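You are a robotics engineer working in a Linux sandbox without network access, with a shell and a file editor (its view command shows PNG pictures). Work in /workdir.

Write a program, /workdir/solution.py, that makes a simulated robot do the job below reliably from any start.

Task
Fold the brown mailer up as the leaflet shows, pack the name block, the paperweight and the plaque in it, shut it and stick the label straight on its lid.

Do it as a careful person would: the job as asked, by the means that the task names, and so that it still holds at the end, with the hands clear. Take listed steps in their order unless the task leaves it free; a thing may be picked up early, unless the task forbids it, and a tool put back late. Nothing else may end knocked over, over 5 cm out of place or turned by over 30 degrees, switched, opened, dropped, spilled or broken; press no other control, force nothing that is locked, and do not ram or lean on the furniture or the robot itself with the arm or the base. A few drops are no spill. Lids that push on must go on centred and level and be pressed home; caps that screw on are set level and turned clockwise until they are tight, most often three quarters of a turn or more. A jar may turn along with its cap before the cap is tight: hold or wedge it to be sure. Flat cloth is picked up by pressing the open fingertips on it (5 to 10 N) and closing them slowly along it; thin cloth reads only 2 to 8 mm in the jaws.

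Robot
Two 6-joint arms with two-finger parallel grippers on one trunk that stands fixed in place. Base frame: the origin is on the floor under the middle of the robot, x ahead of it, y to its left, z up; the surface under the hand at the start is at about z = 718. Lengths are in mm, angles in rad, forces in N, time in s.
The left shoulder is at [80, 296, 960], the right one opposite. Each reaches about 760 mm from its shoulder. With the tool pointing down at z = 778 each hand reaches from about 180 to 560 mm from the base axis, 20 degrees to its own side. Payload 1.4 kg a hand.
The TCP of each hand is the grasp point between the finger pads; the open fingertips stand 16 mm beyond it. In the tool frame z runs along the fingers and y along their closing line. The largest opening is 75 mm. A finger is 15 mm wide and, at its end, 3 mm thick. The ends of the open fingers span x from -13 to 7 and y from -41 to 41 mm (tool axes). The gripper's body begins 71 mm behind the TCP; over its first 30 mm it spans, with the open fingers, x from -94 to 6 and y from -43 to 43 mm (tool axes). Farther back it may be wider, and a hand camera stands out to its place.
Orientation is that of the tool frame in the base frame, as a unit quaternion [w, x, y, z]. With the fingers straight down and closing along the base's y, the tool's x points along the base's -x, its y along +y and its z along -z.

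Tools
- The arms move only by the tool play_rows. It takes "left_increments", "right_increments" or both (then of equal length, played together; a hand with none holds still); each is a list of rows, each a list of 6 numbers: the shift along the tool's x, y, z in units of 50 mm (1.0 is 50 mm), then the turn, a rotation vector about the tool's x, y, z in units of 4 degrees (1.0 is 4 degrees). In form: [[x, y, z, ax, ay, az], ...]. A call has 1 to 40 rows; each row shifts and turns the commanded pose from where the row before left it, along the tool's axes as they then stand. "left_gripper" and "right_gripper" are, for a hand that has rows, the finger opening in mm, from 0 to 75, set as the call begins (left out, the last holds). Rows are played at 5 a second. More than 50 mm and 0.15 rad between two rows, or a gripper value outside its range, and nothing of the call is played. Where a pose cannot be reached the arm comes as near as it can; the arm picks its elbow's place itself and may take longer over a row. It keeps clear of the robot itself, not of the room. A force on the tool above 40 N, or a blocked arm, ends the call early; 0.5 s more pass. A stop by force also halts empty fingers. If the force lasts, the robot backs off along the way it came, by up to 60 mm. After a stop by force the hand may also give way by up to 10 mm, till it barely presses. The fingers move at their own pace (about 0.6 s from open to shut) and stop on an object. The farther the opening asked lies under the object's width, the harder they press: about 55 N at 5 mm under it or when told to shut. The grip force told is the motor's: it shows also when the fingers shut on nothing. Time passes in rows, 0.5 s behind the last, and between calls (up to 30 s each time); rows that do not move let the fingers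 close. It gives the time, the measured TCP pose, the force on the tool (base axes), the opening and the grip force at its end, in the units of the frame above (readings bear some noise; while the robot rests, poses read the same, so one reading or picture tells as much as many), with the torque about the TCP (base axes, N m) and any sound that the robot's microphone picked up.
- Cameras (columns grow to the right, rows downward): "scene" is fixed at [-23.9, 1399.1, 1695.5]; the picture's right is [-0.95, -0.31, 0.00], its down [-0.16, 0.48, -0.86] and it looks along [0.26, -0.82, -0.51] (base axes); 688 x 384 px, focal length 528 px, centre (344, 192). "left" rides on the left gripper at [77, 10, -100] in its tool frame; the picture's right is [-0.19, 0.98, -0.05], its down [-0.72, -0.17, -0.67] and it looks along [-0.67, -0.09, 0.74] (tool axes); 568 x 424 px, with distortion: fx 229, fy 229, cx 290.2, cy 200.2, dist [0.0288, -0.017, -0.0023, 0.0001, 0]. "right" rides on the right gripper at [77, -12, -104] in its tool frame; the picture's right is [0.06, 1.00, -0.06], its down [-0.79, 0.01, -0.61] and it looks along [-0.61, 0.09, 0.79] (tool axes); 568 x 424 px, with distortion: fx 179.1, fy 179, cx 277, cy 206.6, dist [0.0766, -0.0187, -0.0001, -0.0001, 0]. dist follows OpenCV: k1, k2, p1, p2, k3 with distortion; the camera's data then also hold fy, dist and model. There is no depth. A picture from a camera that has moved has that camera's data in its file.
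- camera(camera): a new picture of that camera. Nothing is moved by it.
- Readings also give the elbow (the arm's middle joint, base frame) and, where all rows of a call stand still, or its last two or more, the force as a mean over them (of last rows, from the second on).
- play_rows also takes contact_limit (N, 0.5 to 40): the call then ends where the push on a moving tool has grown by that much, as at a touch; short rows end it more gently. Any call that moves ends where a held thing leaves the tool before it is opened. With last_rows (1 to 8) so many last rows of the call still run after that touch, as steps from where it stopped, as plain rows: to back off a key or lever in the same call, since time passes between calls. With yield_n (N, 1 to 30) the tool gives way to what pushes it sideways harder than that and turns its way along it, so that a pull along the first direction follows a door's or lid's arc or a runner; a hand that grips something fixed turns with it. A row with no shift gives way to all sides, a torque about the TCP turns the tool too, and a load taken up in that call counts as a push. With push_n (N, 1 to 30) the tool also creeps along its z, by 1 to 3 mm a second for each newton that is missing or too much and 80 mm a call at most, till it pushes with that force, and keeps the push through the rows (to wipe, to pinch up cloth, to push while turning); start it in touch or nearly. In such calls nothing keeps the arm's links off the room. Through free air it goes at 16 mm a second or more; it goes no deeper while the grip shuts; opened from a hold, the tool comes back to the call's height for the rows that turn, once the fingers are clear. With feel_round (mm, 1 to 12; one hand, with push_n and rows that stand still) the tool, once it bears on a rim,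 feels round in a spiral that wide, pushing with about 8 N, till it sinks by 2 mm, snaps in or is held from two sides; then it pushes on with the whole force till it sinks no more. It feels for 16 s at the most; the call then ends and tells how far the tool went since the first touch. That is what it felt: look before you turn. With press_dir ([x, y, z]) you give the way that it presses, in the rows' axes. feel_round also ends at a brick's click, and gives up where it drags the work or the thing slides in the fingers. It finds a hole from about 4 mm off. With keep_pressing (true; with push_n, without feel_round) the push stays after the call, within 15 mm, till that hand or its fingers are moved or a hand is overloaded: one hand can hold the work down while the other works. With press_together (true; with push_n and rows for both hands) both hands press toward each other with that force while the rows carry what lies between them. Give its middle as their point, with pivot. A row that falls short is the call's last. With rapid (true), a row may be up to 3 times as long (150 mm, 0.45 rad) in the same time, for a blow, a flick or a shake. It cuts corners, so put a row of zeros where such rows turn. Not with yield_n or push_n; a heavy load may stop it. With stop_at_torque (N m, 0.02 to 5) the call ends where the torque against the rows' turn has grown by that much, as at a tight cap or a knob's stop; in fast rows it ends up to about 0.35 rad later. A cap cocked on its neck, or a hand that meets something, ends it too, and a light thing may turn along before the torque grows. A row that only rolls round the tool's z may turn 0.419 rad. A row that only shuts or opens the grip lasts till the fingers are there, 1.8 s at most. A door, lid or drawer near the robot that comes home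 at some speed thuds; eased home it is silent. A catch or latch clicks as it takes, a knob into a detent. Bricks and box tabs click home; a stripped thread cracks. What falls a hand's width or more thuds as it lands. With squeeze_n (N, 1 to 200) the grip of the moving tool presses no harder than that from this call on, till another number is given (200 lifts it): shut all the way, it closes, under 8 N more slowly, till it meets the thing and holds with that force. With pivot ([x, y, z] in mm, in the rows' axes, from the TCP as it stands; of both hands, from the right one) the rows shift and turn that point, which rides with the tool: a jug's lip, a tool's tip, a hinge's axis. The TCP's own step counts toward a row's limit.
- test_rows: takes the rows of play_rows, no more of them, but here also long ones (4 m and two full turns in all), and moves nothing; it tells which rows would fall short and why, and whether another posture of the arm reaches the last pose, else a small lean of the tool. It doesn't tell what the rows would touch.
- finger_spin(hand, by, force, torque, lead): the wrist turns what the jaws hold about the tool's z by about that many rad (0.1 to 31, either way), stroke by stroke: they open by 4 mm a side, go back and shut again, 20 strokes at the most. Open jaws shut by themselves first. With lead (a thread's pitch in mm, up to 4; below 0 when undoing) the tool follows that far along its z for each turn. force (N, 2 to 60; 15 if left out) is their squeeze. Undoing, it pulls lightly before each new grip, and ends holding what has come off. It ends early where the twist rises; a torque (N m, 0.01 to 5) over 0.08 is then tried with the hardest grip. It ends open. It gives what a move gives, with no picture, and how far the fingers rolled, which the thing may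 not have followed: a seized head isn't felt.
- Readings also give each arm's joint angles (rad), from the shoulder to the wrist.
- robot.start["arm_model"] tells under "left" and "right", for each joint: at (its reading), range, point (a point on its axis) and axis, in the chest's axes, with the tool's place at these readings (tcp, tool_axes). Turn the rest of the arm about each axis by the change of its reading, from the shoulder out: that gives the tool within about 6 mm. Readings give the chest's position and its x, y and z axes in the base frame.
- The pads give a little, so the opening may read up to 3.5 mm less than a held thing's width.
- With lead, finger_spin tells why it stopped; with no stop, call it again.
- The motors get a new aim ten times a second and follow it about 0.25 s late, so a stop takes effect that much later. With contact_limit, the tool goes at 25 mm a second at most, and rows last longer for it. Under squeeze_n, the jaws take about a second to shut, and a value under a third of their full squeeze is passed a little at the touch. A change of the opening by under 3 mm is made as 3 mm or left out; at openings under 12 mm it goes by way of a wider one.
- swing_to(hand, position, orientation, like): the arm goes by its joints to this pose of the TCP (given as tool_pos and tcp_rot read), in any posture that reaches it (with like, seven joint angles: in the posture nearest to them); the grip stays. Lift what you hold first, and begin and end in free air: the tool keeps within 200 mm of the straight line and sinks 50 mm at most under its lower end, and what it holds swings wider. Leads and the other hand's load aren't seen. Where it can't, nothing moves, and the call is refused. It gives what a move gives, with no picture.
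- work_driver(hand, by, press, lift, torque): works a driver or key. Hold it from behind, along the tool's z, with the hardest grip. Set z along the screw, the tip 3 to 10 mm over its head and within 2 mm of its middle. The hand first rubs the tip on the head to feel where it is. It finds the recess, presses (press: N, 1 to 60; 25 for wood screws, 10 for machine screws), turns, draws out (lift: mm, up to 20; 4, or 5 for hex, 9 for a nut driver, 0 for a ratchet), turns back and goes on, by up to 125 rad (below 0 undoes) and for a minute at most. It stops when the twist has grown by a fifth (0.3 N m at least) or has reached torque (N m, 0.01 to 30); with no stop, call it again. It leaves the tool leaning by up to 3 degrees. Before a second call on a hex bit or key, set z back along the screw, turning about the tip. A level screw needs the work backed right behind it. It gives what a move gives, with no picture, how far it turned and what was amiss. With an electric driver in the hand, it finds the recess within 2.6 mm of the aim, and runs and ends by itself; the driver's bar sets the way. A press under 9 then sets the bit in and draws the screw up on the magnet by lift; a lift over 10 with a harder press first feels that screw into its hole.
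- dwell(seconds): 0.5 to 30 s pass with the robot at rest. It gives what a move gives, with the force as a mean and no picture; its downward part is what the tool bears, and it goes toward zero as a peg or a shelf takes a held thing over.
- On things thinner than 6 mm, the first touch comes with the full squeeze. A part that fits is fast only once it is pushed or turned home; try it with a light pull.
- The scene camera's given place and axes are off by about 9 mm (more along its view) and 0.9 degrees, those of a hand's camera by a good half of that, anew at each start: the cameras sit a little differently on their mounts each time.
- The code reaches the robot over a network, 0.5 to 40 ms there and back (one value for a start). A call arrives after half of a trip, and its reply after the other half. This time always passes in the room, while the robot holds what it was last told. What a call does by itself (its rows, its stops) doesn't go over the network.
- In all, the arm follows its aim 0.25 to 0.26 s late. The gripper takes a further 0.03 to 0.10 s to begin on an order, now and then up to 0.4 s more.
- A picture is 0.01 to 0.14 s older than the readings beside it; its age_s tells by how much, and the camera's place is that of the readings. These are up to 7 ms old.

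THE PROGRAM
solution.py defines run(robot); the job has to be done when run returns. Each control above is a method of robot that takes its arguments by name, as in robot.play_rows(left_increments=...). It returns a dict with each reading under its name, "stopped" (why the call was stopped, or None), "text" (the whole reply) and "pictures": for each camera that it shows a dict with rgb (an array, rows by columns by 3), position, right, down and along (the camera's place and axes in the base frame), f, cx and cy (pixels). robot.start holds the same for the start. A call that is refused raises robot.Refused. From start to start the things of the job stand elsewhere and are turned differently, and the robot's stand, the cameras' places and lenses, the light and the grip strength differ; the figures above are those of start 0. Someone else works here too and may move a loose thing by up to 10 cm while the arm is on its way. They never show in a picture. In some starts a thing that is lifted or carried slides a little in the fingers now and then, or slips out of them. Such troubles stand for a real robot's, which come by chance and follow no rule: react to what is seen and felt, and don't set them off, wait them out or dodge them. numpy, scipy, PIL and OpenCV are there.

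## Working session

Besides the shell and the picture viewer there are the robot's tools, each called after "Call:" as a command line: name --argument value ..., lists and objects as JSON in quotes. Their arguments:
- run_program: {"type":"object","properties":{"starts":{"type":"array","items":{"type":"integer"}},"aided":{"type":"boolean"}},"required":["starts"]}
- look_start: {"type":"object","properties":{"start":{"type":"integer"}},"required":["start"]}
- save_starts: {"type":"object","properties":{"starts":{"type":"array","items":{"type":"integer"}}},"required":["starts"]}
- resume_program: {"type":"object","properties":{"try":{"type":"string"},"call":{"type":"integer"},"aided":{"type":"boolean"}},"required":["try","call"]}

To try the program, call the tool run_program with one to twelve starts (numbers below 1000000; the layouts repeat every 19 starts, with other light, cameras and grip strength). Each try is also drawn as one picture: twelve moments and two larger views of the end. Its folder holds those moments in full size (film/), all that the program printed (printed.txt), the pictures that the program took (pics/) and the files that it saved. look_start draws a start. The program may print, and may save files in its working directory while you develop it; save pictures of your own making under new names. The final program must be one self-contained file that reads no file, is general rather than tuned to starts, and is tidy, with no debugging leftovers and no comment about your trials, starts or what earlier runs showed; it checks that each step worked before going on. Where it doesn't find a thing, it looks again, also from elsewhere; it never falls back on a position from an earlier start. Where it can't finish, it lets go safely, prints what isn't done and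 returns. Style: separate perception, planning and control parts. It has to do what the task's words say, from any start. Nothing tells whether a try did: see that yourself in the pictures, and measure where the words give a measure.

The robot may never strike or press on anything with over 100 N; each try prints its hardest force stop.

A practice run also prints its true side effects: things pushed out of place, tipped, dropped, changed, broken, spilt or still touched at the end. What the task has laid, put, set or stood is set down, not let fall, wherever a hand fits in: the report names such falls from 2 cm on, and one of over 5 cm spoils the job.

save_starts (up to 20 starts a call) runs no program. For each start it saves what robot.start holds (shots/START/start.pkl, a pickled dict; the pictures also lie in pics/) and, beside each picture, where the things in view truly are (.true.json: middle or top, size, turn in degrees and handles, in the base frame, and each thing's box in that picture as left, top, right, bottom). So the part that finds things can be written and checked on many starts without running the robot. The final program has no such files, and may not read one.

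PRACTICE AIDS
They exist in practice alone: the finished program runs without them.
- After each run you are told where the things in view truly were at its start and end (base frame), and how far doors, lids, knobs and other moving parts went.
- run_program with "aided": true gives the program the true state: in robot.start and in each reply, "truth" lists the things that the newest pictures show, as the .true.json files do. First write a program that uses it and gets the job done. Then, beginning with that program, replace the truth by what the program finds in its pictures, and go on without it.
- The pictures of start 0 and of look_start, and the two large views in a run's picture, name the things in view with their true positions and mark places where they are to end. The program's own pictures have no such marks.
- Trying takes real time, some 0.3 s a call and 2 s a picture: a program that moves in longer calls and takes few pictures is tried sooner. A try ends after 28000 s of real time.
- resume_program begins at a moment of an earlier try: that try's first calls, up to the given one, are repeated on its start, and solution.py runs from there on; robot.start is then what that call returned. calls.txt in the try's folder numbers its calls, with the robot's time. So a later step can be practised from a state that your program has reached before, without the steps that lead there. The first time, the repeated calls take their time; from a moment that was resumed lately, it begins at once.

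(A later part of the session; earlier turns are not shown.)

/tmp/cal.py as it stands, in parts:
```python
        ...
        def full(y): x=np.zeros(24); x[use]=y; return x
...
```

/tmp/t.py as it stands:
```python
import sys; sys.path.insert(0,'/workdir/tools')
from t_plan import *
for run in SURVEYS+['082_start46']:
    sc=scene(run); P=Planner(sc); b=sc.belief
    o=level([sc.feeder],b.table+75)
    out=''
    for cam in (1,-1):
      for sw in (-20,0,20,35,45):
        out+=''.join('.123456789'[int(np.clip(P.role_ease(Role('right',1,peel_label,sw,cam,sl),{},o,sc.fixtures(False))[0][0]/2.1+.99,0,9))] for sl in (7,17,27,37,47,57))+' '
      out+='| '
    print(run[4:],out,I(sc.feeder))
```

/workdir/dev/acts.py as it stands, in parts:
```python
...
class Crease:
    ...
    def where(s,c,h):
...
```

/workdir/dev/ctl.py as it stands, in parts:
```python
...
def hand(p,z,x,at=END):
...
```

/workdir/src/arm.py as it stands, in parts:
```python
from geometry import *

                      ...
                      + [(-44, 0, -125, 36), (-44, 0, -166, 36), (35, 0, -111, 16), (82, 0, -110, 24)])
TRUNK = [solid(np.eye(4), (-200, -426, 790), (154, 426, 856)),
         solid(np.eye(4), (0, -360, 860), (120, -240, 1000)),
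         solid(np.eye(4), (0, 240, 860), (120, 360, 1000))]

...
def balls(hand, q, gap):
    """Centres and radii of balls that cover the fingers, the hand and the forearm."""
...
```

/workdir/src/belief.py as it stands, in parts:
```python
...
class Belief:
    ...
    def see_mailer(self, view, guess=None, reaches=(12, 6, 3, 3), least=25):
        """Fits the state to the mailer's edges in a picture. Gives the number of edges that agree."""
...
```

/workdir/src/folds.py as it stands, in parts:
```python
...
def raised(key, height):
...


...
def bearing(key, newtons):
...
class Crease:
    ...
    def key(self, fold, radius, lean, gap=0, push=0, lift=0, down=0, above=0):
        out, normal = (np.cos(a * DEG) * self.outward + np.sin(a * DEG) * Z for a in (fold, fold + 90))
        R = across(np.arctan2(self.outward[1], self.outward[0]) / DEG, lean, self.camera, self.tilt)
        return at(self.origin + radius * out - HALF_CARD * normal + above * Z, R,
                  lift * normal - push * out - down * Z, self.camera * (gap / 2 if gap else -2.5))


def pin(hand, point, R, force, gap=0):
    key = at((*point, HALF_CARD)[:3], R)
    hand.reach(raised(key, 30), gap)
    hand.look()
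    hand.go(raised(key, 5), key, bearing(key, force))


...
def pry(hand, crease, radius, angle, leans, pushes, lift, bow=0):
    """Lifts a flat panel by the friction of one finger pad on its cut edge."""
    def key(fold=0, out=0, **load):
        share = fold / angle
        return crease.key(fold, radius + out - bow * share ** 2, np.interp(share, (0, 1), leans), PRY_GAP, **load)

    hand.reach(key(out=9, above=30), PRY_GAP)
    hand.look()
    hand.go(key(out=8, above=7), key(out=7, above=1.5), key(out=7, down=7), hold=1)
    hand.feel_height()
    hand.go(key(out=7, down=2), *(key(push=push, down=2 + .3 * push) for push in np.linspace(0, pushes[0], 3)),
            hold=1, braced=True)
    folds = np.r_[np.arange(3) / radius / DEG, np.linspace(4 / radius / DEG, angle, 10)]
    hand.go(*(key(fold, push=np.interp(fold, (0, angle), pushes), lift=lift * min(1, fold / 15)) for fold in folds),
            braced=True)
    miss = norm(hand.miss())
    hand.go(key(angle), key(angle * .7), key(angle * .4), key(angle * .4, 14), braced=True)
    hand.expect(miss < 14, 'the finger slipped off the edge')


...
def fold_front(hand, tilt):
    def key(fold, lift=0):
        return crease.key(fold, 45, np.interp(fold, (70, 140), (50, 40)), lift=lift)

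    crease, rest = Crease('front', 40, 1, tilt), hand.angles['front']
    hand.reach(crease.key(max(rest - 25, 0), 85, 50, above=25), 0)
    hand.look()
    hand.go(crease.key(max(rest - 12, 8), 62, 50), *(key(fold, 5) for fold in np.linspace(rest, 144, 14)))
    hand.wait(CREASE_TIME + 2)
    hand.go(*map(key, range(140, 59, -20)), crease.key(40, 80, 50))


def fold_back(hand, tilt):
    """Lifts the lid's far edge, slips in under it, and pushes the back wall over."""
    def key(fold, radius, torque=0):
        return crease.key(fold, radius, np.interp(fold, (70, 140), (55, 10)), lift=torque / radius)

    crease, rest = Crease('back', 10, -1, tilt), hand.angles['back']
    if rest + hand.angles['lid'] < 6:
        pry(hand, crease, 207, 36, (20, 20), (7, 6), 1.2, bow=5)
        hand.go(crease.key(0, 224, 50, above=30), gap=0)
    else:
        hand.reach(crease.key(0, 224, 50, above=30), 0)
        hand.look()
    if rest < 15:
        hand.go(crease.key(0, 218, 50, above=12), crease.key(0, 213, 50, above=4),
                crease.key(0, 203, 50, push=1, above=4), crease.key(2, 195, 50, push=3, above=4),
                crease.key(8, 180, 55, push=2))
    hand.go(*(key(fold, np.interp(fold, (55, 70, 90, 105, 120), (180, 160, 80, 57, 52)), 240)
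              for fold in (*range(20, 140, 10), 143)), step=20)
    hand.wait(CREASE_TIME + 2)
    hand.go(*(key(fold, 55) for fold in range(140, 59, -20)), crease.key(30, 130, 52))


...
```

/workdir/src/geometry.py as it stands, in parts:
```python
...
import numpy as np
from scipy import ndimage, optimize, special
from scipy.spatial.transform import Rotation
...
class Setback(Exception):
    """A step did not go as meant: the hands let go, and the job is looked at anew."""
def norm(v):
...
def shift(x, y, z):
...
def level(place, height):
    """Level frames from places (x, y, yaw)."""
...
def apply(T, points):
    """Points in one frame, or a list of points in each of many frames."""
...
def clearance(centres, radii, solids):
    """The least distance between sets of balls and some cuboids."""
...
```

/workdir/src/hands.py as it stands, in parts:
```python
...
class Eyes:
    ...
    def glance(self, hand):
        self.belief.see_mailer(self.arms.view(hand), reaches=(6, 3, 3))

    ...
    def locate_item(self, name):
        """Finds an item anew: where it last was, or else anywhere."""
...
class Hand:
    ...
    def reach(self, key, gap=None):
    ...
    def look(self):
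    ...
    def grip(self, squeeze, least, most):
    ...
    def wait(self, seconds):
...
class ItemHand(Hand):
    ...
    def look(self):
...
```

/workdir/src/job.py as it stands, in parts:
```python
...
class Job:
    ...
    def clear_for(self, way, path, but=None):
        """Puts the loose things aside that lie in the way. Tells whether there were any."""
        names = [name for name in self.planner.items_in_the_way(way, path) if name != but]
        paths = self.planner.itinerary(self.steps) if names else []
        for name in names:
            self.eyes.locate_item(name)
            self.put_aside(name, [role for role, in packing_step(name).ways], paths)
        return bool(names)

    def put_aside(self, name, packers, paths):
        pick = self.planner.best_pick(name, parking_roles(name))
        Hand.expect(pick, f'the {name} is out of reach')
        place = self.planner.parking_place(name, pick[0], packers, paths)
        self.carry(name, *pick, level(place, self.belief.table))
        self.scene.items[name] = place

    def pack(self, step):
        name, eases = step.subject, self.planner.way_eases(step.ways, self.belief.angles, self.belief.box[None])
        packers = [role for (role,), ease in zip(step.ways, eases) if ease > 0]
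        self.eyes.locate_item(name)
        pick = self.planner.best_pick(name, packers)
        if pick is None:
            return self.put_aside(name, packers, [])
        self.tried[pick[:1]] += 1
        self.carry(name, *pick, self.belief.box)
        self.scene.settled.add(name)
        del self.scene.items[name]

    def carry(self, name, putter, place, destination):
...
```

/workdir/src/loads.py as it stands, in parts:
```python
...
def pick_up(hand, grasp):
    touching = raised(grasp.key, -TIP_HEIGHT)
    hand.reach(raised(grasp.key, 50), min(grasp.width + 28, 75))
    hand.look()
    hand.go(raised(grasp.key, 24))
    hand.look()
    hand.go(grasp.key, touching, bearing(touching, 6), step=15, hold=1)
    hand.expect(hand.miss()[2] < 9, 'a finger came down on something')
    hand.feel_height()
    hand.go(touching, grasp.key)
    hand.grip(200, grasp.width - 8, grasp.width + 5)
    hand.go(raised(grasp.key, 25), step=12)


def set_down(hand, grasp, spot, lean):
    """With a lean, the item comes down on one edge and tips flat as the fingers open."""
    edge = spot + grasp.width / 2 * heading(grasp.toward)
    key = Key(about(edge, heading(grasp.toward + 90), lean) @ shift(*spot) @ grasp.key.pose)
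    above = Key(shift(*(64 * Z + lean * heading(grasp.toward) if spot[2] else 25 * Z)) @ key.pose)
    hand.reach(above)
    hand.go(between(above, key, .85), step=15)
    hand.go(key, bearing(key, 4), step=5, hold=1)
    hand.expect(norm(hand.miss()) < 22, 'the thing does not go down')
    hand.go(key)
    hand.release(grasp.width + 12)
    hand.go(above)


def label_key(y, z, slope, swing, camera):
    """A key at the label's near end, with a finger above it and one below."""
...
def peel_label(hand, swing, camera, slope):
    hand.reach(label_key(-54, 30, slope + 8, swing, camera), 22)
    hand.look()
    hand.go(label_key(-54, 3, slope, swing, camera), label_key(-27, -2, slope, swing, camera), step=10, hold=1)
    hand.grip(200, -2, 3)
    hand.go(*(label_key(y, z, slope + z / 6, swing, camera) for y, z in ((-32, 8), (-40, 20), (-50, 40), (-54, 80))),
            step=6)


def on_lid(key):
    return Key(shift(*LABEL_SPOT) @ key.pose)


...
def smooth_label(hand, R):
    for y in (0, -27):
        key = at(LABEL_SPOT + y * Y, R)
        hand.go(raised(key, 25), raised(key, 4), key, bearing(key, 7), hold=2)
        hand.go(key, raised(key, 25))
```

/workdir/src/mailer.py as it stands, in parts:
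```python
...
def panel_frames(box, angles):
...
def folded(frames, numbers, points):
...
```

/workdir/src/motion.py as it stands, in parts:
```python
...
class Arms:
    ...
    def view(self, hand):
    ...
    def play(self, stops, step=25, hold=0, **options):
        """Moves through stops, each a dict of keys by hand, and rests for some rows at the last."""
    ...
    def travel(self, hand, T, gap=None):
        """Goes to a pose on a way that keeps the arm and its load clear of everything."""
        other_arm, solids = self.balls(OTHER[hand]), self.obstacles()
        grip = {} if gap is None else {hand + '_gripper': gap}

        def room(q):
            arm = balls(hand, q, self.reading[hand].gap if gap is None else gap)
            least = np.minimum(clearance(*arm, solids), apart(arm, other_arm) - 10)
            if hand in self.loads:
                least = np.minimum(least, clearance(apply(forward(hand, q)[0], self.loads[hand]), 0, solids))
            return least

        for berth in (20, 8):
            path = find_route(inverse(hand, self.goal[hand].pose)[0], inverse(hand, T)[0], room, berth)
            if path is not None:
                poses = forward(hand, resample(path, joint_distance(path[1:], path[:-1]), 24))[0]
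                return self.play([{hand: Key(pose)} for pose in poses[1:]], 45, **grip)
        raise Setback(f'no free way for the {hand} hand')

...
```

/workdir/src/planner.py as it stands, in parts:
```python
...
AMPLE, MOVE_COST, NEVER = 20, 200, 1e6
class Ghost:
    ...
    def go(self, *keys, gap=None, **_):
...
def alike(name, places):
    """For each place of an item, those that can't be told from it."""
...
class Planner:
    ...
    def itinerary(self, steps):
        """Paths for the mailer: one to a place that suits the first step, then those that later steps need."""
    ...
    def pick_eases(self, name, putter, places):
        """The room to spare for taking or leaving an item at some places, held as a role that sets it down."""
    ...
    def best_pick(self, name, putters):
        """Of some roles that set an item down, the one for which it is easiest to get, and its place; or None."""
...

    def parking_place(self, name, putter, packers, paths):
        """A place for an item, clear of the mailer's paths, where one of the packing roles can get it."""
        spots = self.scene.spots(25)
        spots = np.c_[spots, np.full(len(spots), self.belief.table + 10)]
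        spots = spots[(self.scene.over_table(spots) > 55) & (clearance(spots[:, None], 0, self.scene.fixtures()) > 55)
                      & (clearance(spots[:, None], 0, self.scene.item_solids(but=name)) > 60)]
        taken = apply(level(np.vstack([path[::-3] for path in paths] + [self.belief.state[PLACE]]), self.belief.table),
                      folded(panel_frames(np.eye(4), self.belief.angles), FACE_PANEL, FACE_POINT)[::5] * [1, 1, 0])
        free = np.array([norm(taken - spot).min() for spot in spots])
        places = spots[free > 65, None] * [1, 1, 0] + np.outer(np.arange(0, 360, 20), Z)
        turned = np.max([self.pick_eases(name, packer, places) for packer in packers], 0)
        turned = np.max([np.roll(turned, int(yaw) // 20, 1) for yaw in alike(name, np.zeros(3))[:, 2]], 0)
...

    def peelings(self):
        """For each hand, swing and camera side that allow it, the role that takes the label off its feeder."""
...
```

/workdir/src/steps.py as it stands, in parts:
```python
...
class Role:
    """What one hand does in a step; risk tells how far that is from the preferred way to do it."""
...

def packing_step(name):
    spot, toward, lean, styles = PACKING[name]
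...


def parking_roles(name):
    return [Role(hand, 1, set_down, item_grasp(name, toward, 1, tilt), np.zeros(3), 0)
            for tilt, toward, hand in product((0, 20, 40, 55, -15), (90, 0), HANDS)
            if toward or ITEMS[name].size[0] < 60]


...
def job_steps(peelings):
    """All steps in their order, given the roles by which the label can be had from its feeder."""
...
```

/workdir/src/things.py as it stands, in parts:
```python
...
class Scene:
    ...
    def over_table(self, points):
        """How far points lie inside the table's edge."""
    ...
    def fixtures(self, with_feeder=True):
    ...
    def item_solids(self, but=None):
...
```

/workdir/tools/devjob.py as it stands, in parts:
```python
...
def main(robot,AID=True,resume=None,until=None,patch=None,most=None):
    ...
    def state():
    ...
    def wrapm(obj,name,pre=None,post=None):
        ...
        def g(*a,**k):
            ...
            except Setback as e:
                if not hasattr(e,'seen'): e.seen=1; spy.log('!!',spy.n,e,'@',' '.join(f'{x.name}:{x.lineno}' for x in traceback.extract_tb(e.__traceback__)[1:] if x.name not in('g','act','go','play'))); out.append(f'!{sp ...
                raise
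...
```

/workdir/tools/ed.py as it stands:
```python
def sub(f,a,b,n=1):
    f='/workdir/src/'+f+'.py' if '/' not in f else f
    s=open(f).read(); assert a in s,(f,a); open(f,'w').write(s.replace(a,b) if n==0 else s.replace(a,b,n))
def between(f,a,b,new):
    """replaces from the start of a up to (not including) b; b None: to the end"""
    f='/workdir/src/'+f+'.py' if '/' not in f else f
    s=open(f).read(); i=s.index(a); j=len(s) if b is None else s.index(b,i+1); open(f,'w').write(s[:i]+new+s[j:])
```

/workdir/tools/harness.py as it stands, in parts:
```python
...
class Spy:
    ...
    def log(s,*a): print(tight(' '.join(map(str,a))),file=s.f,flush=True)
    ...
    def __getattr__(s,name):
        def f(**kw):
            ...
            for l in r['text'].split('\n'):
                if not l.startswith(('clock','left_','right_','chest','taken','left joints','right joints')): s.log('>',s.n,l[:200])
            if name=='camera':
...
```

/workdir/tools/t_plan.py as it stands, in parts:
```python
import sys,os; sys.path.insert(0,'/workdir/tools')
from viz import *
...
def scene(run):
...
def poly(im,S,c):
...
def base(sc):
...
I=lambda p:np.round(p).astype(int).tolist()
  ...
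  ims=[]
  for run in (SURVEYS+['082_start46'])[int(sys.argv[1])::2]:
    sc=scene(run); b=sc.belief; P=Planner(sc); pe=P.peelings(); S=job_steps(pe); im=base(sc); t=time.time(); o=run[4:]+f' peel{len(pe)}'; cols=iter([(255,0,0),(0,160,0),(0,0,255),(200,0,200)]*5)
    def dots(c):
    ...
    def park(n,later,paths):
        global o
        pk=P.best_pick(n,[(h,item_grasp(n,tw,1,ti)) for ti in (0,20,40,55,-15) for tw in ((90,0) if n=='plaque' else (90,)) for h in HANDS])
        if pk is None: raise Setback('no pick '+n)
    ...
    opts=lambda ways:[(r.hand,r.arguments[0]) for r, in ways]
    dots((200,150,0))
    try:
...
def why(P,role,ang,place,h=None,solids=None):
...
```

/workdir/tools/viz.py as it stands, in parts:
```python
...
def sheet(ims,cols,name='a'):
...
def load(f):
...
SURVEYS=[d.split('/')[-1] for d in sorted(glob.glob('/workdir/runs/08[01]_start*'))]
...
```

Call:
run_program --starts '[38]' --aided true

```text
start 38: the program ran to its end; ended at 41 s after 606 calls; force stops 0; side effects: none; picture: runs/084_start38/film.png
truly, at the start (base frame, mm): brown mailer middle [348.0, 55.0, 719.0], turned -104.0 degrees; name block middle [279.0, 279.0, 727.0], turned -32.0 degrees; brown mailer inside top [352.0, 54.0, 721.0], turned -104.0 degrees; paperweight middle [506.0, 215.0, 726.0], turned 172.0 degrees; plaque middle [595.0, 267.0, 726.0], turned -151.0 degrees; label middle [557.0, -175.0, 793.0], turned -118.0 degrees; brown mailer right outer wall middle [319.0, -58.0, 719.0], turned to -0.0 degrees (shut 90.0, open 0.0); brown mailer right wall top middle [312.0, -88.0, 719.0], turned to 0.0 degrees (shut 90.0, open 0.0); brown mailer right inner wall middle [304.0, -117.0, 719.0], turned to 0.0 degrees (shut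 90.0, open 0.0); brown mailer right back ear middle [398.0, -70.0, 719.0], turned to 0.0 degrees (shut 90.0, open 0.0); brown mailer right front ear middle [244.0, -30.0, 719.0], turned to -0.0 degrees (shut 90.0, open 0.0); brown mailer back wall middle [427.0, 35.0, 719.0], turned to -0.0 degrees (shut 90.0, open 0.0); brown mailer front wall middle [270.0, 75.0, 719.0], turned to 0.0 degrees (shut 90.0, open 0.0); brown mailer right lid wing middle [480.0, -79.0, 719.0], turned to 0.0 degrees (shut 90.0, open 0.0); brown mailer left front ear middle [298.0, 179.0, 719.0], turned to -0.0 degrees (shut 90.0, open 0.0); brown mailer left wall top middle [384.0, 197.0, 719.0], turned to 0.0 degrees (shut 90.0, open 0.0)
truly, at the end (base frame, mm): brown mailer middle [348.0, 55.0, 719.0], turned -104.0 degrees; name block middle [279.0, 279.0, 727.0], turned -32.0 degrees; brown mailer inside top [352.0, 54.0, 721.0], turned -104.0 degrees; paperweight middle [506.0, 215.0, 726.0], turned 172.0 degrees; plaque middle [595.0, 267.0, 726.0], turned -151.0 degrees; label middle [557.0, -175.0, 793.0], turned -118.0 degrees; brown mailer right inner wall middle [304.0, -117.0, 719.0], turned to 0.0 degrees (shut 90.0, open 0.0); brown mailer right wall top middle [312.0, -88.0, 719.0], turned to 0.0 degrees (shut 90.0, open 0.0); brown mailer right outer wall middle [319.0, -58.0, 719.0], turned to -0.0 degrees (shut 90.0, open 0.0); brown mailer right back ear middle [398.0, -70.0, 719.0], turned to 0.0 degrees (shut 90.0, open 0.0); brown mailer right front ear middle [244.0, -30.0, 719.0], turned to -0.0 degrees (shut 90.0, open 0.0); brown mailer right lid wing middle [480.0, -79.0, 719.0], turned to 0.0 degrees (shut 90.0, open 0.0); label feeder middle [595.0,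 -195.0, 755.0], turned -118.0 degrees; brown mailer back wall middle [427.0, 35.0, 719.0], turned to -0.0 degrees (shut 90.0, open 0.0); brown mailer front wall middle [270.0, 75.0, 719.0], turned to 0.0 degrees (shut 90.0, open 0.0); brown mailer lid middle [503.0, 15.0, 719.0], turned to -0.0 degrees (shut 90.0, open 0.0)
truly, parts that move: brown mailer right outer wall turns from 90 (shut) to 0 (open) degrees: -0 at the start, -0 to -0 on the way, -0 at the end; brown mailer right wall top turns from 90 (shut) to 0 (open) degrees: 0 at the start, 0 to 0 on the way, 0 at the end; brown mailer right inner wall turns from 90 (shut) to 0 (open) degrees: 0 at the start, 0 to 0 on the way, 0 at the end; brown mailer right back ear turns from 90 (shut) to 0 (open) degrees: 0 at the start, 0 to 0 on the way, 0 at the end; brown mailer right front ear turns from 90 (shut) to 0 (open) degrees: -0 at the start, -0 to -0 on the way, -0 at the end; brown mailer back wall turns from 90 (shut) to 0 (open) degrees: -0 at the start, -0 to -0 on the way, -0 at the end; brown mailer front wall turns from 90 (shut) to 0 (open) degrees: 0 at the start, 0 to 0 on the way, 0 at the end; brown mailer right lid wing turns from 90 (shut) to 0 (open) degrees: 0 at the start, 0 to 0 on the way, 0 at the end
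```

```bash
cd /workdir; cat > /tmp/t2.py <<'E'
import sys; sys.path.insert(0,'/workdir/tools')
from t_plan import *
D=pickle.load(open('/workdir/runs/084_start38/body.pkl','rb'))
for k,n in Counter(re.sub(r'[-\d.]+','#',t)[:230] for h,q,t in D).most_common(4): print(n,k)
R=[]
for h,q,t in D:
    c,r=balls(h,q,40); d=np.array([clearance(c[:,None],r[:,None],[s]) for s in TRUNK]); s,k=np.unravel_index(d.argmin(),d.shape)
    R.append((d.min(),'body' in t,s,k,q[2],*c[k]))
R=np.array(R)
for lo in range(-5,60,5):
    m=(R[:,0]>=lo)&(R[:,0]<lo+5); print(lo,int(R[m,1].sum()),m.sum())
print(R[(R[:,1]==1)&(R[:,0]>24)][:25])
E
python /tmp/t2.py
```

```text
478 every row is in reach
32 left hand would fall short: row # (row #: the arm would meet the robot's body; short by # mm and # rad; no clear posture reaches the last pose from here; it does with the tool turned by [#, #, #] rad about the base axes)
25 right hand would fall short: row # (row #: the arm would meet the robot's body; short by # mm and # rad; no clear posture reaches the last pose from here; it does with the tool turned by [#, #, #] rad about the base axes)
20 right hand would fall short: row # (row #: the arm would meet the robot's body; short by # mm and # rad; another posture of the arm reaches the last pose)
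-5 34 55
0 34 55
5 22 56
10 4 46
15 4 48
20 4 51
25 3 52
30 3 48
35 0 37
40 1 46
45 1 37
50 0 36
55 0 33
[[  49.1    1.     0.    21.     1.6  203.3  475.6  877.4]
 [  31.3    1.     0.    21.     2.1  107.4  479.7  869.5]
 [  41.5    1.     0.     0.     2.   159.8 -473.2  845.1]
 [  29.9    1.     0.     7.     2.2  141.5 -461.9  795.9]
 [  31.3    1.     0.     9.     2.4  105.1 -466.4  868.2]
 [  33.9    1.     0.    11.     2.8   99.7 -471.6  873.7]
 [  29.2    1.     0.     7.     2.1  134.8 -461.2  842.3]
 [  25.9    1.     0.     0.     2.1  125.9 -457.9  795.6]]
```

```bash
cd /workdir; cat >> /tmp/t2.py <<'E'
print(R[(R[:,1]==1)&(R[:,0]>9)&(R[:,0]<25)]); print(R[(R[:,4]>2.75)][:,[0,1,3,4]].round(1).tolist())
for k in range(29):
    m=(R[:,3]==k)&(abs(R[:,6])<400)
    if m.sum()>4: print(k,m.sum(),'worst fail',R[m&(R[:,1]==1),0].max(initial=-9).round(),'least ok',R[m&(R[:,1]==0),0].min(initial=99).round())
q=np.array([-0.64, 0.17, 2.78, -0.28, 0.36, 1.17])
for g in (40,75): c,r=balls('left',q,g); d=clearance(c[:,None],r[:,None],TRUNK); print(d.min(),d.argmin())
E
python /tmp/t2.py | tail -n +26
```

```text
[[   9.     1.     0.     7.     2.5  169.   347.2  816. ]
 [  11.2    1.     2.    21.     2.9   95.3  395.2  892.7]
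 [  21.2    1.     0.     8.     2.6  151.7  457.9  860.3]
 [  19.     1.     0.    14.     2.6  144.   476.   819.2]
 [   9.1    1.     0.     4.     2.2  167.8  445.8  791.3]
 [  10.2    1.     0.     0.     2.   121.7  442.2  799.8]
 [  21.2    1.     0.    21.     2.5   85.4 -414.7  901.2]
 [  17.6    1.     0.     5.     2.5  173.5 -453.3  864.4]
 [  11.5    1.     0.    14.     2.2  184.3 -455.8  804.4]
 [  20.     1.     0.    21.     2.3   44.9 -467.8  869.5]
 [  21.5    1.     0.     9.     2.1  160.3 -455.2  777.2]
 [   9.4    1.     0.    21.     2.5  130.9 -394.6  889.4]
 [  13.     1.     0.    21.     2.8  188.3 -350.1  776.3]
 [  19.9    1.     0.    14.     2.5  148.2 -476.9  849.6]
 [   9.1    1.     0.     3.     2.2  161.4  -61.3  875.7]
 [  22.1    1.     0.     7.     1.8  140.1 -454.1  807.7]]
[[42.4, 0.0, 24.0, 2.8], [47.3, 0.0, 24.0, 2.8], [-0.4, 0.0, 21.0, 2.9], [2.9, 1.0, 17.0, 2.8], [16.7, 0.0, 21.0, 2.9], [-4.6, 1.0, 2.0, 2.9], [-3.4, 1.0, 21.0, 2.9], [11.2, 1.0, 21.0, 2.9], [34.0, 0.0, 21.0, 2.8], [52.4, 0.0, 16.0, 2.8], [43.8, 0.0, 14.0, 2.8], [22.2, 0.0, 24.0, 2.8], [10.4, 0.0, 24.0, 2.9], [-4.6, 1.0, 21.0, 3.0], [17.1, 0.0, 16.0, 2.8], [44.2, 0.0, 24.0, 2.8], [2.2, 0.0, 20.0, 2.8], [23.0, 0.0, 24.0, 2.9], [40.2, 0.0, 19.0, 2.8], [22.1, 0.0, 10.0, 2.9], [8.2, 0.0, 15.0, 2.8], [3.6, 1.0, 1.0, 2.9], [52.1, 0.0, 24.0, 2.8], [-1.8, 1.0, 19.0, 2.8], [55.6, 0.0, 24.0, 2.8], [1.3, 0.0, 19.0, 2.9], [23.9, 0.0, 21.0, 2.8], [47.7, 0.0, 11.0, 2.8], [6.8, 1.0, 5.0, 2.8], [33.9, 1.0, 11.0, 2.8], [-1.3, 1.0, 14.0, 2.8], [10.0, 0.0, 20.0, 2.8], [2.0, 1.0, 21.0, 2.8], [30.9, 0.0, 24.0, 2.8], [40.1, 0.0, 12.0, 2.8], [-1.9, 1.0, 1.0, 2.8], [-2.4, 0.0, 14.0, 2.8], [32.5, 0.0, 19.0, 2.8], [11.1, 0.0, 24.0, 2.9], [6.4, 0.0, 14.0, 2.8], [3.5, 0.0, 19.0, 2.8], [13.5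, 0.0, 11.0, 2.8], [13.5, 0.0, 17.0, 2.8], [12.2, 0.0, 4.0, 2.8], [13.0, 1.0, 21.0, 2.8], [19.2, 0.0, 11.0, 2.8], [1.0, 0.0, 21.0, 2.8], [-1.2, 0.0, 20.0, 2.8]]
0 51 worst fail 5.0 least ok -3.0
1 10 worst fail 5.0 least ok 5.0
2 9 worst fail 9.0 least ok 15.0
4 13 worst fail 8.0 least ok 2.0
6 24 worst fail 7.0 least ok 3.0
7 46 worst fail 9.0 least ok 9.0
10 6 worst fail -2.0 least ok 22.0
11 18 worst fail 8.0 least ok 14.0
13 24 worst fail 8.0 least ok 6.0
14 10 worst fail -0.0 least ok 23.0
15 8 worst fail -9.0 least ok -4.0
16 13 worst fail -2.0 least ok -3.0
17 12 worst fail 8.0 least ok 5.0
19 11 worst fail -1.0 least ok 1.0
21 170 worst fail 13.0 least ok -4.0
24 10 worst fail -9.0 least ok 10.0
22.773765911633163 16
11.039665255378281 13
```

```bash
cd /workdir; export OMP_NUM_THREADS=1; python - <<'E'
import sys; sys.path.insert(0,'/workdir/tools')
from ed import *
sub('arm',"(-200, -426, 790), (154, 426, 856)","(-200, -436, 785), (164, 436, 866)")
sub('arm',"(0, -360, 860), (120, -240, 1000)","(0, -370, 860), (125, -235, 1000)")
sub('arm',"(0, 240, 860), (120, 360, 1000)","(0, 235, 860), (125, 370, 1000)")
sub('motion',"""        grip = {} if gap is None else {hand + '_gripper': gap}
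""","""        grip = {} if gap is None else {hand + '_gripper': gap}
        if grip and gap < self.reading[hand].gap - 10:
            self.play([{hand: self.goal[hand]}], **grip)
""")
sub('folds','''def pin(hand, point, R, force, gap=0):
    key = at((*point, HALF_CARD)[:3], R)
    hand.reach(raised(key, 30), gap)
    hand.look()
    hand.go(raised(key, 5), key, bearing(key, force))
''','''def touch(hand, key, force):
    """Comes down on a key, ever more slowly, and presses there."""
    hand.go(*(raised(key, height) for height in (12, 8, 6, 4, 2, 0)), bearing(key, force / 2), bearing(key, force),
            hold=1)


def pin(hand, point, R, force, gap=0):
    key = at((*point, HALF_CARD)[:3], R)
    hand.reach(raised(key, 30), gap)
    hand.look()
    touch(hand, key, force)
''')
sub('folds',"    hand.go(key(out=8, above=7), key(out=7, above=1.5), key(out=7, down=7), hold=1)\n","    touch(hand, key(out=7), 7)\n")
sub('folds',"""        return at(self.origin + radius * out - HALF_CARD * normal + above * Z, R,""","""        return at(self.origin + radius * out - HALF_CARD * normal + (above + self.tilt / 15) * Z, R,""")
between('folds','''    if rest < 15:
        hand.go(crease.key(0, 218''','''    hand.wait(CREASE_TIME + 2)
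    hand.go(*(key(fold, 55)''','''    if rest < 20:
        hand.go(crease.key(0, 218, 50, above=12), crease.key(0, 213, 50, above=4),
                crease.key(0, 203, 50, push=1, above=4), crease.key(2, 195, 50, push=3, above=4),
                crease.key(8, 175, 55, push=2))
        hand.go(*(key(fold, 155 + fold / 5, 240) for fold in range(15, 76, 10)), step=20, hold=8)
    hand.go(key(45, 160), key(36, 120), key(36, 80), key(38, 48),
            *(key(fold, 50, 240) for fold in (*range(45, 140, 10), 143)), step=20)
''')
sub('folds',"*(key(fold, 55) for fold in range(140, 59, -20))","*(key(fold, 52) for fold in range(140, 59, -20))")
sub('loads',"    hand.go(grasp.key, touching, bearing(touching, 6), step=15, hold=1)\n","    touch(hand, touching, 6)\n")
sub('loads',"""    hand.go(between(above, key, .85), step=15)
    hand.go(key, bearing(key, 4), step=5, hold=1)
""","""    hand.go(raised(key, 16), step=15)
    touch(hand, key, 4)
""")
sub('loads',"""        hand.go(raised(key, 25), raised(key, 4), key, bearing(key, 7), hold=2)
""","""        hand.go(raised(key, 25))
        touch(hand, key, 7)
""")
between('loads',"    hand.reach(label_key(-54, 30","def on_lid","""    key = label_key(-27, -2, slope, swing, camera)
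    before = Key(shift(26 * np.tan(swing * DEG), -26, 5) @ key.pose)
    hand.reach(raised(before, 30), 22)
    hand.look()
    hand.go(before, key, step=10, hold=1)
    hand.grip(200, -2, 3)
    hand.go(*(label_key(y, z, slope + z / 6, swing, camera) for y, z in ((-32, 8), (-39, 20), (-44, 40), (-44, 80))),
            step=6)


""")
sub('/workdir/tools/harness.py',"'right joints'))","'right joints','stops so far'))")
sub('/workdir/tools/devjob.py',"spy.log('!!',spy.n,e,","spy.log('!!',spy.n,str(e)[:60],")
sub('hands',"        self.belief.see_mailer(self.arms.view(hand), reaches=(6, 3, 3))","        return self.belief.see_mailer(self.arms.view(hand), reaches=(6, 3, 3))")
between('/workdir/tools/t_plan.py',"        pk=P.best_pick(n,[","    dots((200,150,0))","""        pk=P.best_pick(n,parking_roles(n))
        if pk is None: raise Setback('no pick '+n)
        sc.items[n]=P.parking_place(n,pk[0],later,paths); o+=f' {n[:3]}>{pk[0].hand[0]}{I(sc.items[n][:2])}'; poly(im,sc.item_solids(),(0,200,200))
    opts=lambda ways:[r for r, in ways]
""")
E
python /tmp/t.py; cat > /tmp/t2.py <<'E'
import sys; sys.path.insert(0,'/workdir/tools')
from t_plan import *
sc=scene('081_start44'); P=Planner(sc); b=sc.belief; print(sc.items)
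for r in parking_roles('name block')[::2]:
  for pl in alike('name block',sc.items['name block']): print(why(P,Role('left',1,pick_up,r.arguments[0]),{},pl,b.table))
print(sc.over_table(sc.items['name block']))
sheet([base(scene(r)) for r in ('081_start44','081_start47','081_start48','081_start40')],4)
E
python /tmp/t2.py; cat > solution.py <<'E'
import sys; sys.path.insert(0,'/workdir/tools')
from devjob import main
def run(robot): main(robot,most=3)
E
```

```text
start38 5999.. 999999 .99999 ..9999 ..7999 | ...... ...... ...... ..5... ..22.. |  [560, -174, -117]
start41 ...533 ...... ...... ...... ...... | ..9999 .99999 699999 .9997. ...... |  [484, -306, -60]
start39 ...... ...... ...... ...... ...... | ...... ....89 ....99 ....99 ..3899 |  [352, -406, -87]
start40 .....3 .....5 ...... ...... ...... | .....4 ...199 .48999 599999 .99999 |  [360, -126, -48]
start42 999999 499999 .39999 ..9999 ..2999 | ...... .4.... ..9987 ..7999 ..8999 |  [516, -122, -99]
start43 ..9999 ..9999 ..9999 ...... ...... | ..6999 ..9999 .99999 999999 499999 |  [504, -354, -87]
start44 ...... ...... ...... ...... ...... | ...... .....7 .32499 ...254 ...... |  [328, -442, -69]
start47 ...... ...... ...... ...... ...... | ...... ...... ....29 ....89 .....1 |  [112, -498, -108]
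start48 ...... ...... ...... ...... ...... | ...... ...... ...... ....23 ....66 |  [232, -470, -123]
start50 ...999 ...... ...... ...... ...... | ..8999 .99999 999999 499997 ...... |  [496, -258, -57]
start51 ...999 ...899 .....9 .....6 .....9 | ...... .....4 .....9 ....99 ...999 |  [388, -190, -93]
start52 ...... ...... ...... ...... ...... | .99999 999999 79997. ...... ...... |  [564, -246, -45]
start54 ..9999 ...999 ...999 ..2999 ...... | ...999 ...999 ...999 ..9999 .99999 |  [456, -410, -108]
start56 599999 799999 .19999 ..1999 ...999 | ...... ...... ..42.. ...965 ...986 |  [520, -278, -123]
start46 ..9999 ..9999 ..9999 .73... ...... | ..9999 ..9999 .99999 999999 899999 |  [540, -254, -78]
{'name block': array([224. , 239.3,  -3. ]), 'plaque': array([362.7, 204.7,  27. ]), 'paperweight': array([448. , 172.7,  -6. ])}
['[0, 0, 29] m0.48 j2 c-15 b21', '[0, 0, 0] m0.46 j2 c-44 b21', '[0, 0, 54] m0.51 j2 c-6 b21', '[0, 0, 28] m0.48 j2 c-16 b21']
['[0, 0, 29] m-0.68 j5 c-40 b17', '[0, 0, 0] m-0.68 j5 c-40 b17', '[0, 0, 54] m-0.68 j5 c-35 b6', '[0, 0, 28] m-0.68 j5 c-40 b17']
['[0, 0, 30] m0.14 j2 c-49 b21', '[0, 0, 1] m0.11 j2 c-51 b21', '[0, 0, 55] m0.19 j2 c-30 b21', '[0, 0, 29] m0.14 j2 c-50 b21']
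['[0, 0, 30] m-0.83 j5 c-4 b6', '[0, 0, 1] m-0.83 j5 c-5 b6', '[0, 0, 55] m-0.83 j5 c-5 b6', '[0, 0, 29] m-0.83 j5 c-5 b6']
['[0, 0, 32] m-0.18 j2 c-67 b24', '[0, 0, 3] m-0.20 j2 c-67 b24', '[0, 0, 57] m-0.11 j2 c-60 b21', '[0, 0, 31] m-0.18 j2 c-67 b24']
['[0, 0, 32] m-0.92 j5 c32 b6', '[0, 0, 3] m-0.92 j5 c30 b6', '[0, 0, 57] m-0.92 j5 c32 b6', '[0, 0, 31] m-0.92 j5 c30 b6']
['[0, 0, 33] m-1.42 j1 c-99 b24', '[0, 0, 4] m-2.75 j1 c-99 b24', '[0, 0, 58] m-0.30 j2 c-74 b24', '[0, 0, 32] m-1.80 j1 c-99 b24']
['[0, 0, 33] m-0.98 j5 c59 b6', '[0, 0, 4] m-0.98 j5 c57 b6', '[0, 0, 58] m-0.98 j5 c57 b0', '[0, 0, 32] m-0.98 j5 c57 b6']
['[0, 0, 30] m0.74 j2 c6 b21', '[0, 0, 1] m0.73 j2 c-10 b21', '[0, 0, 29] m0.74 j2 c5 b21']
['[0, 0, 30] m-0.50 j5 c-64 b17', '[0, 0, 1] m-0.50 j5 c-56 b18', '[0, 0, 55] m-0.50 j5 c-52 b6', '[0, 0, 29] m-0.50 j5 c-65 b17']
76.0
```

View /workdir/v/a.png

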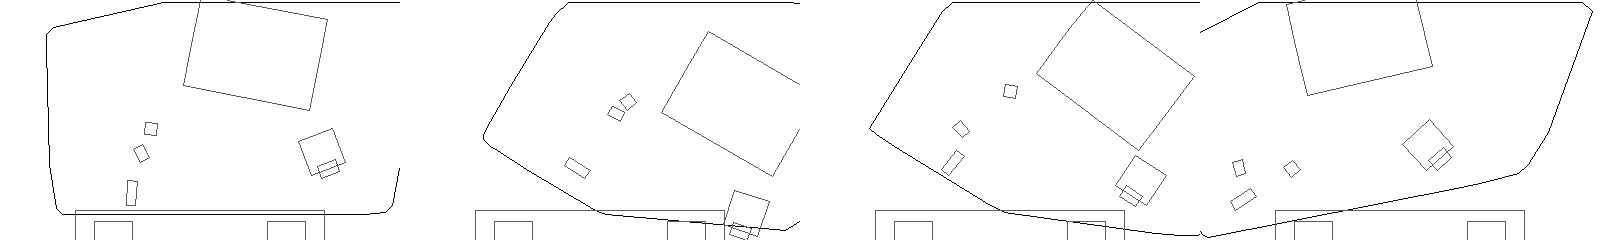

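```bash
cd /workdir; export OMP_NUM_THREADS=1; python - <<'E'
import sys; sys.path.insert(0,'/workdir/tools')
from ed import *
sub('steps',"(0, 20, 40, 55, -15)","(0, 20, 40, 55, -15, -30)")
sub('/workdir/tools/t_plan.py',"for run in (SURVEYS+['082_start46'])[int(sys.argv[1])::2]:","for run in ((SURVEYS+['082_start46'])[int(sys.argv[1])::2] if len(sys.argv[1])==1 else [r for r in SURVEYS if r[-2:] in sys.argv[1:]]):")
E
(python tools/t_plan.py 44 & python tools/t_plan.py 47; wait); python - <<'E'
import sys; sys.path.insert(0,'/workdir/tools')
from t_plan import *
sc=scene('081_start47'); P=Planner(sc); S=job_steps(P.peelings()); paths=P.itinerary(S); print([(I(p[0]),I(p[len(p)//2]),I(p[-1])) for p in paths]); pk=P.best_pick('name block',parking_roles('name block')); print(pk[0].hand,pk[1])
E
```

```text
start47 peel2 !!there is no room to put the name block aside 50
start44 peel3 !!no pick name block 65
[([334, -165, 79], [330, -11, 44], [400, 100, 0]), ([400, 100, 0], [474, 154, -40], [440, 120, -80])]
left [312.   79.3  57. ]
```

```bash
cd /workdir; export OMP_NUM_THREADS=1; python - <<'E'
import sys; sys.path.insert(0,'/workdir/tools')
from ed import *
between('planner','    def parking_place','    def peelings','''    def distance_from_mailer(self, spots, places):
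        shadow = folded(panel_frames(np.eye(4), self.belief.angles), FACE_PANEL, FACE_POINT)[::3]
        return spatial.KDTree(apply(level(places, 0), shadow)[..., :2].reshape(-1, 2)).query(spots[:, :2])[0]

    def best_parking(self, name, packers, paths):
        """A role that puts an item aside, and the places from and to which it takes it.

        The new place is clear of the first path; if it can be, also of the others, and handy for a packer."""
        spots = self.scene.spots(25)
        spots = np.c_[spots, np.full(len(spots), self.belief.table + 10)]
        others = self.scene.fixtures() + self.scene.item_solids(but=name)
        spots = spots[np.min([self.scene.over_table(spots), clearance(spots[:, None], 0, others),
                              self.distance_from_mailer(spots, paths[0])], 0) > 55]
        places = spots[:, None] * [1, 1, 0] + np.outer(np.arange(0, 360, 20), Z)
        starts = alike(name, self.scene.items[name])
        handy = np.max([self.pick_eases(name, packer, places) for packer in packers], 0).clip(0, 12)
        handy = np.max([np.roll(handy, round(yaw / 20), 1) for yaw in (starts - starts[0])[:, 2]], 0)
        merit = (self.distance_from_mailer(spots, np.vstack(paths))[:, None].clip(0, 170) + 6 * handy
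                 - norm((places - starts[0])[..., :2]) / 10)
        options = []
        for putter in parking_roles(name):
            taking = self.pick_eases(name, putter, starts)
            if taking.max() > 1 and (leaving := self.pick_eases(name, putter, places)).max(initial=0) > 6:
                worth = np.where(leaving > 6, merit + 2 * leaving, -NEVER) + 5 * taking.max() - 10 * putter.risk
                options.append((worth.max(), putter, starts[taking.argmax()], places.reshape(-1, 3)[worth.argmax()]))
        if not options:
            raise Setback(f'the {name} cannot be put aside')
        return max(options, key=lambda option: option[0])[1:]

''')
sub('geometry','optimize, special','optimize, spatial, special')
sub('steps',"np.zeros(3), 0)\n","np.zeros(3), 0, risk=abs(tilt) / 15)\n")
between('job',"        pick = self.planner.best_pick(name, parking_roles","        self.scene.items[name] = place","""        *pick, place = self.planner.best_parking(name, packers, paths)
        self.carry(name, *pick, level(place, self.belief.table))
""")
sub('job',"self.put_aside(name, packers, [])","self.put_aside(name, packers, [self.belief.state[PLACE][None]])")
between('/workdir/tools/t_plan.py',"        pk=P.best_pick(n,park","o+=f' {n[:3]}>","        pk=P.best_parking(n,later,paths or [b.state[PLACE][None]]); sc.items[n]=pk[2]; ")
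E
python tools/t_plan.py 47 & python /tmp/t2.py | sed -n '10,13p'; wait
```

```text
['[0, 0, 30] m0.74 j2 c6 b21', '[0, 0, 1] m0.73 j2 c-10 b21', '[0, 0, 29] m0.74 j2 c5 b21']
['[0, 0, 30] m-0.50 j5 c-64 b17', '[0, 0, 1] m-0.50 j5 c-56 b18', '[0, 0, 55] m-0.50 j5 c-52 b6', '[0, 0, 29] m-0.50 j5 c-65 b17']
[]
['[0, 0, 31] m-0.27 j2 c-79 b24', '[0, 0, 2] m-0.28 j3 c-79 b24', '[0, 0, 56] m-0.23 j2 c-67 b24', '[0, 0, 30] m-0.27 j2 c-79 b24']
start47 peel2 nam>r[650,-175] |1:[395,95,3] 34/35 r120 pla>r[425,-250] |3:[440,120,-80] 28/28 l0 L(35,-1,42) 49
```

```bash
cd /workdir; export OMP_NUM_THREADS=1; python - <<'E'
import sys; sys.path.insert(0,'/workdir/tools')
from ed import *
sub('planner',"""        if not options:
            raise Setback(f'the {name} cannot be put aside')
        return max(options, key=lambda option: option[0])[1:]
""","""        return max(options, key=lambda option: option[0])[1:] if options else None
""")
sub('planner',"from and to which it takes it.","from and to which it takes it; or None.")
sub('planner',"                 - norm((places - starts[0])","                 + clearance(spots[:, None], 0, others)[:, None].clip(0, 120) / 2\n                 - norm((places - starts[0])")
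between('job',"        paths = self.planner.itinerary(self.steps) if names","    def pack","""        if names:
            self.eyes.locate_item(names[0])
            self.put_aside(names[0], self.planner.itinerary(self.steps))
        return bool(names)

    def put_aside(self, wanted, paths, packers=None):
        \"\"\"Puts an item out of the way; or, if its neighbours leave no room to get at it, one of them.\"\"\"
        items = self.scene.items
        for name in sorted(items, key=lambda name: norm((items[name] - items[wanted])[:2])):
            plan = self.planner.best_parking(name, packers or [role for role, in packing_step(name).ways], paths)
            if plan:
                putter, old_place, new_place = plan
                self.carry(name, putter, old_place, level(new_place, self.belief.table))
                items[name] = new_place
                return
            packers = None
        raise Setback(f'the {wanted} is out of reach')

""")
sub('job',"self.put_aside(name, packers, [self.belief.state[PLACE][None]])","self.put_aside(name, [self.belief.state[PLACE][None]], packers)")
E
```

```text
(no output)
```

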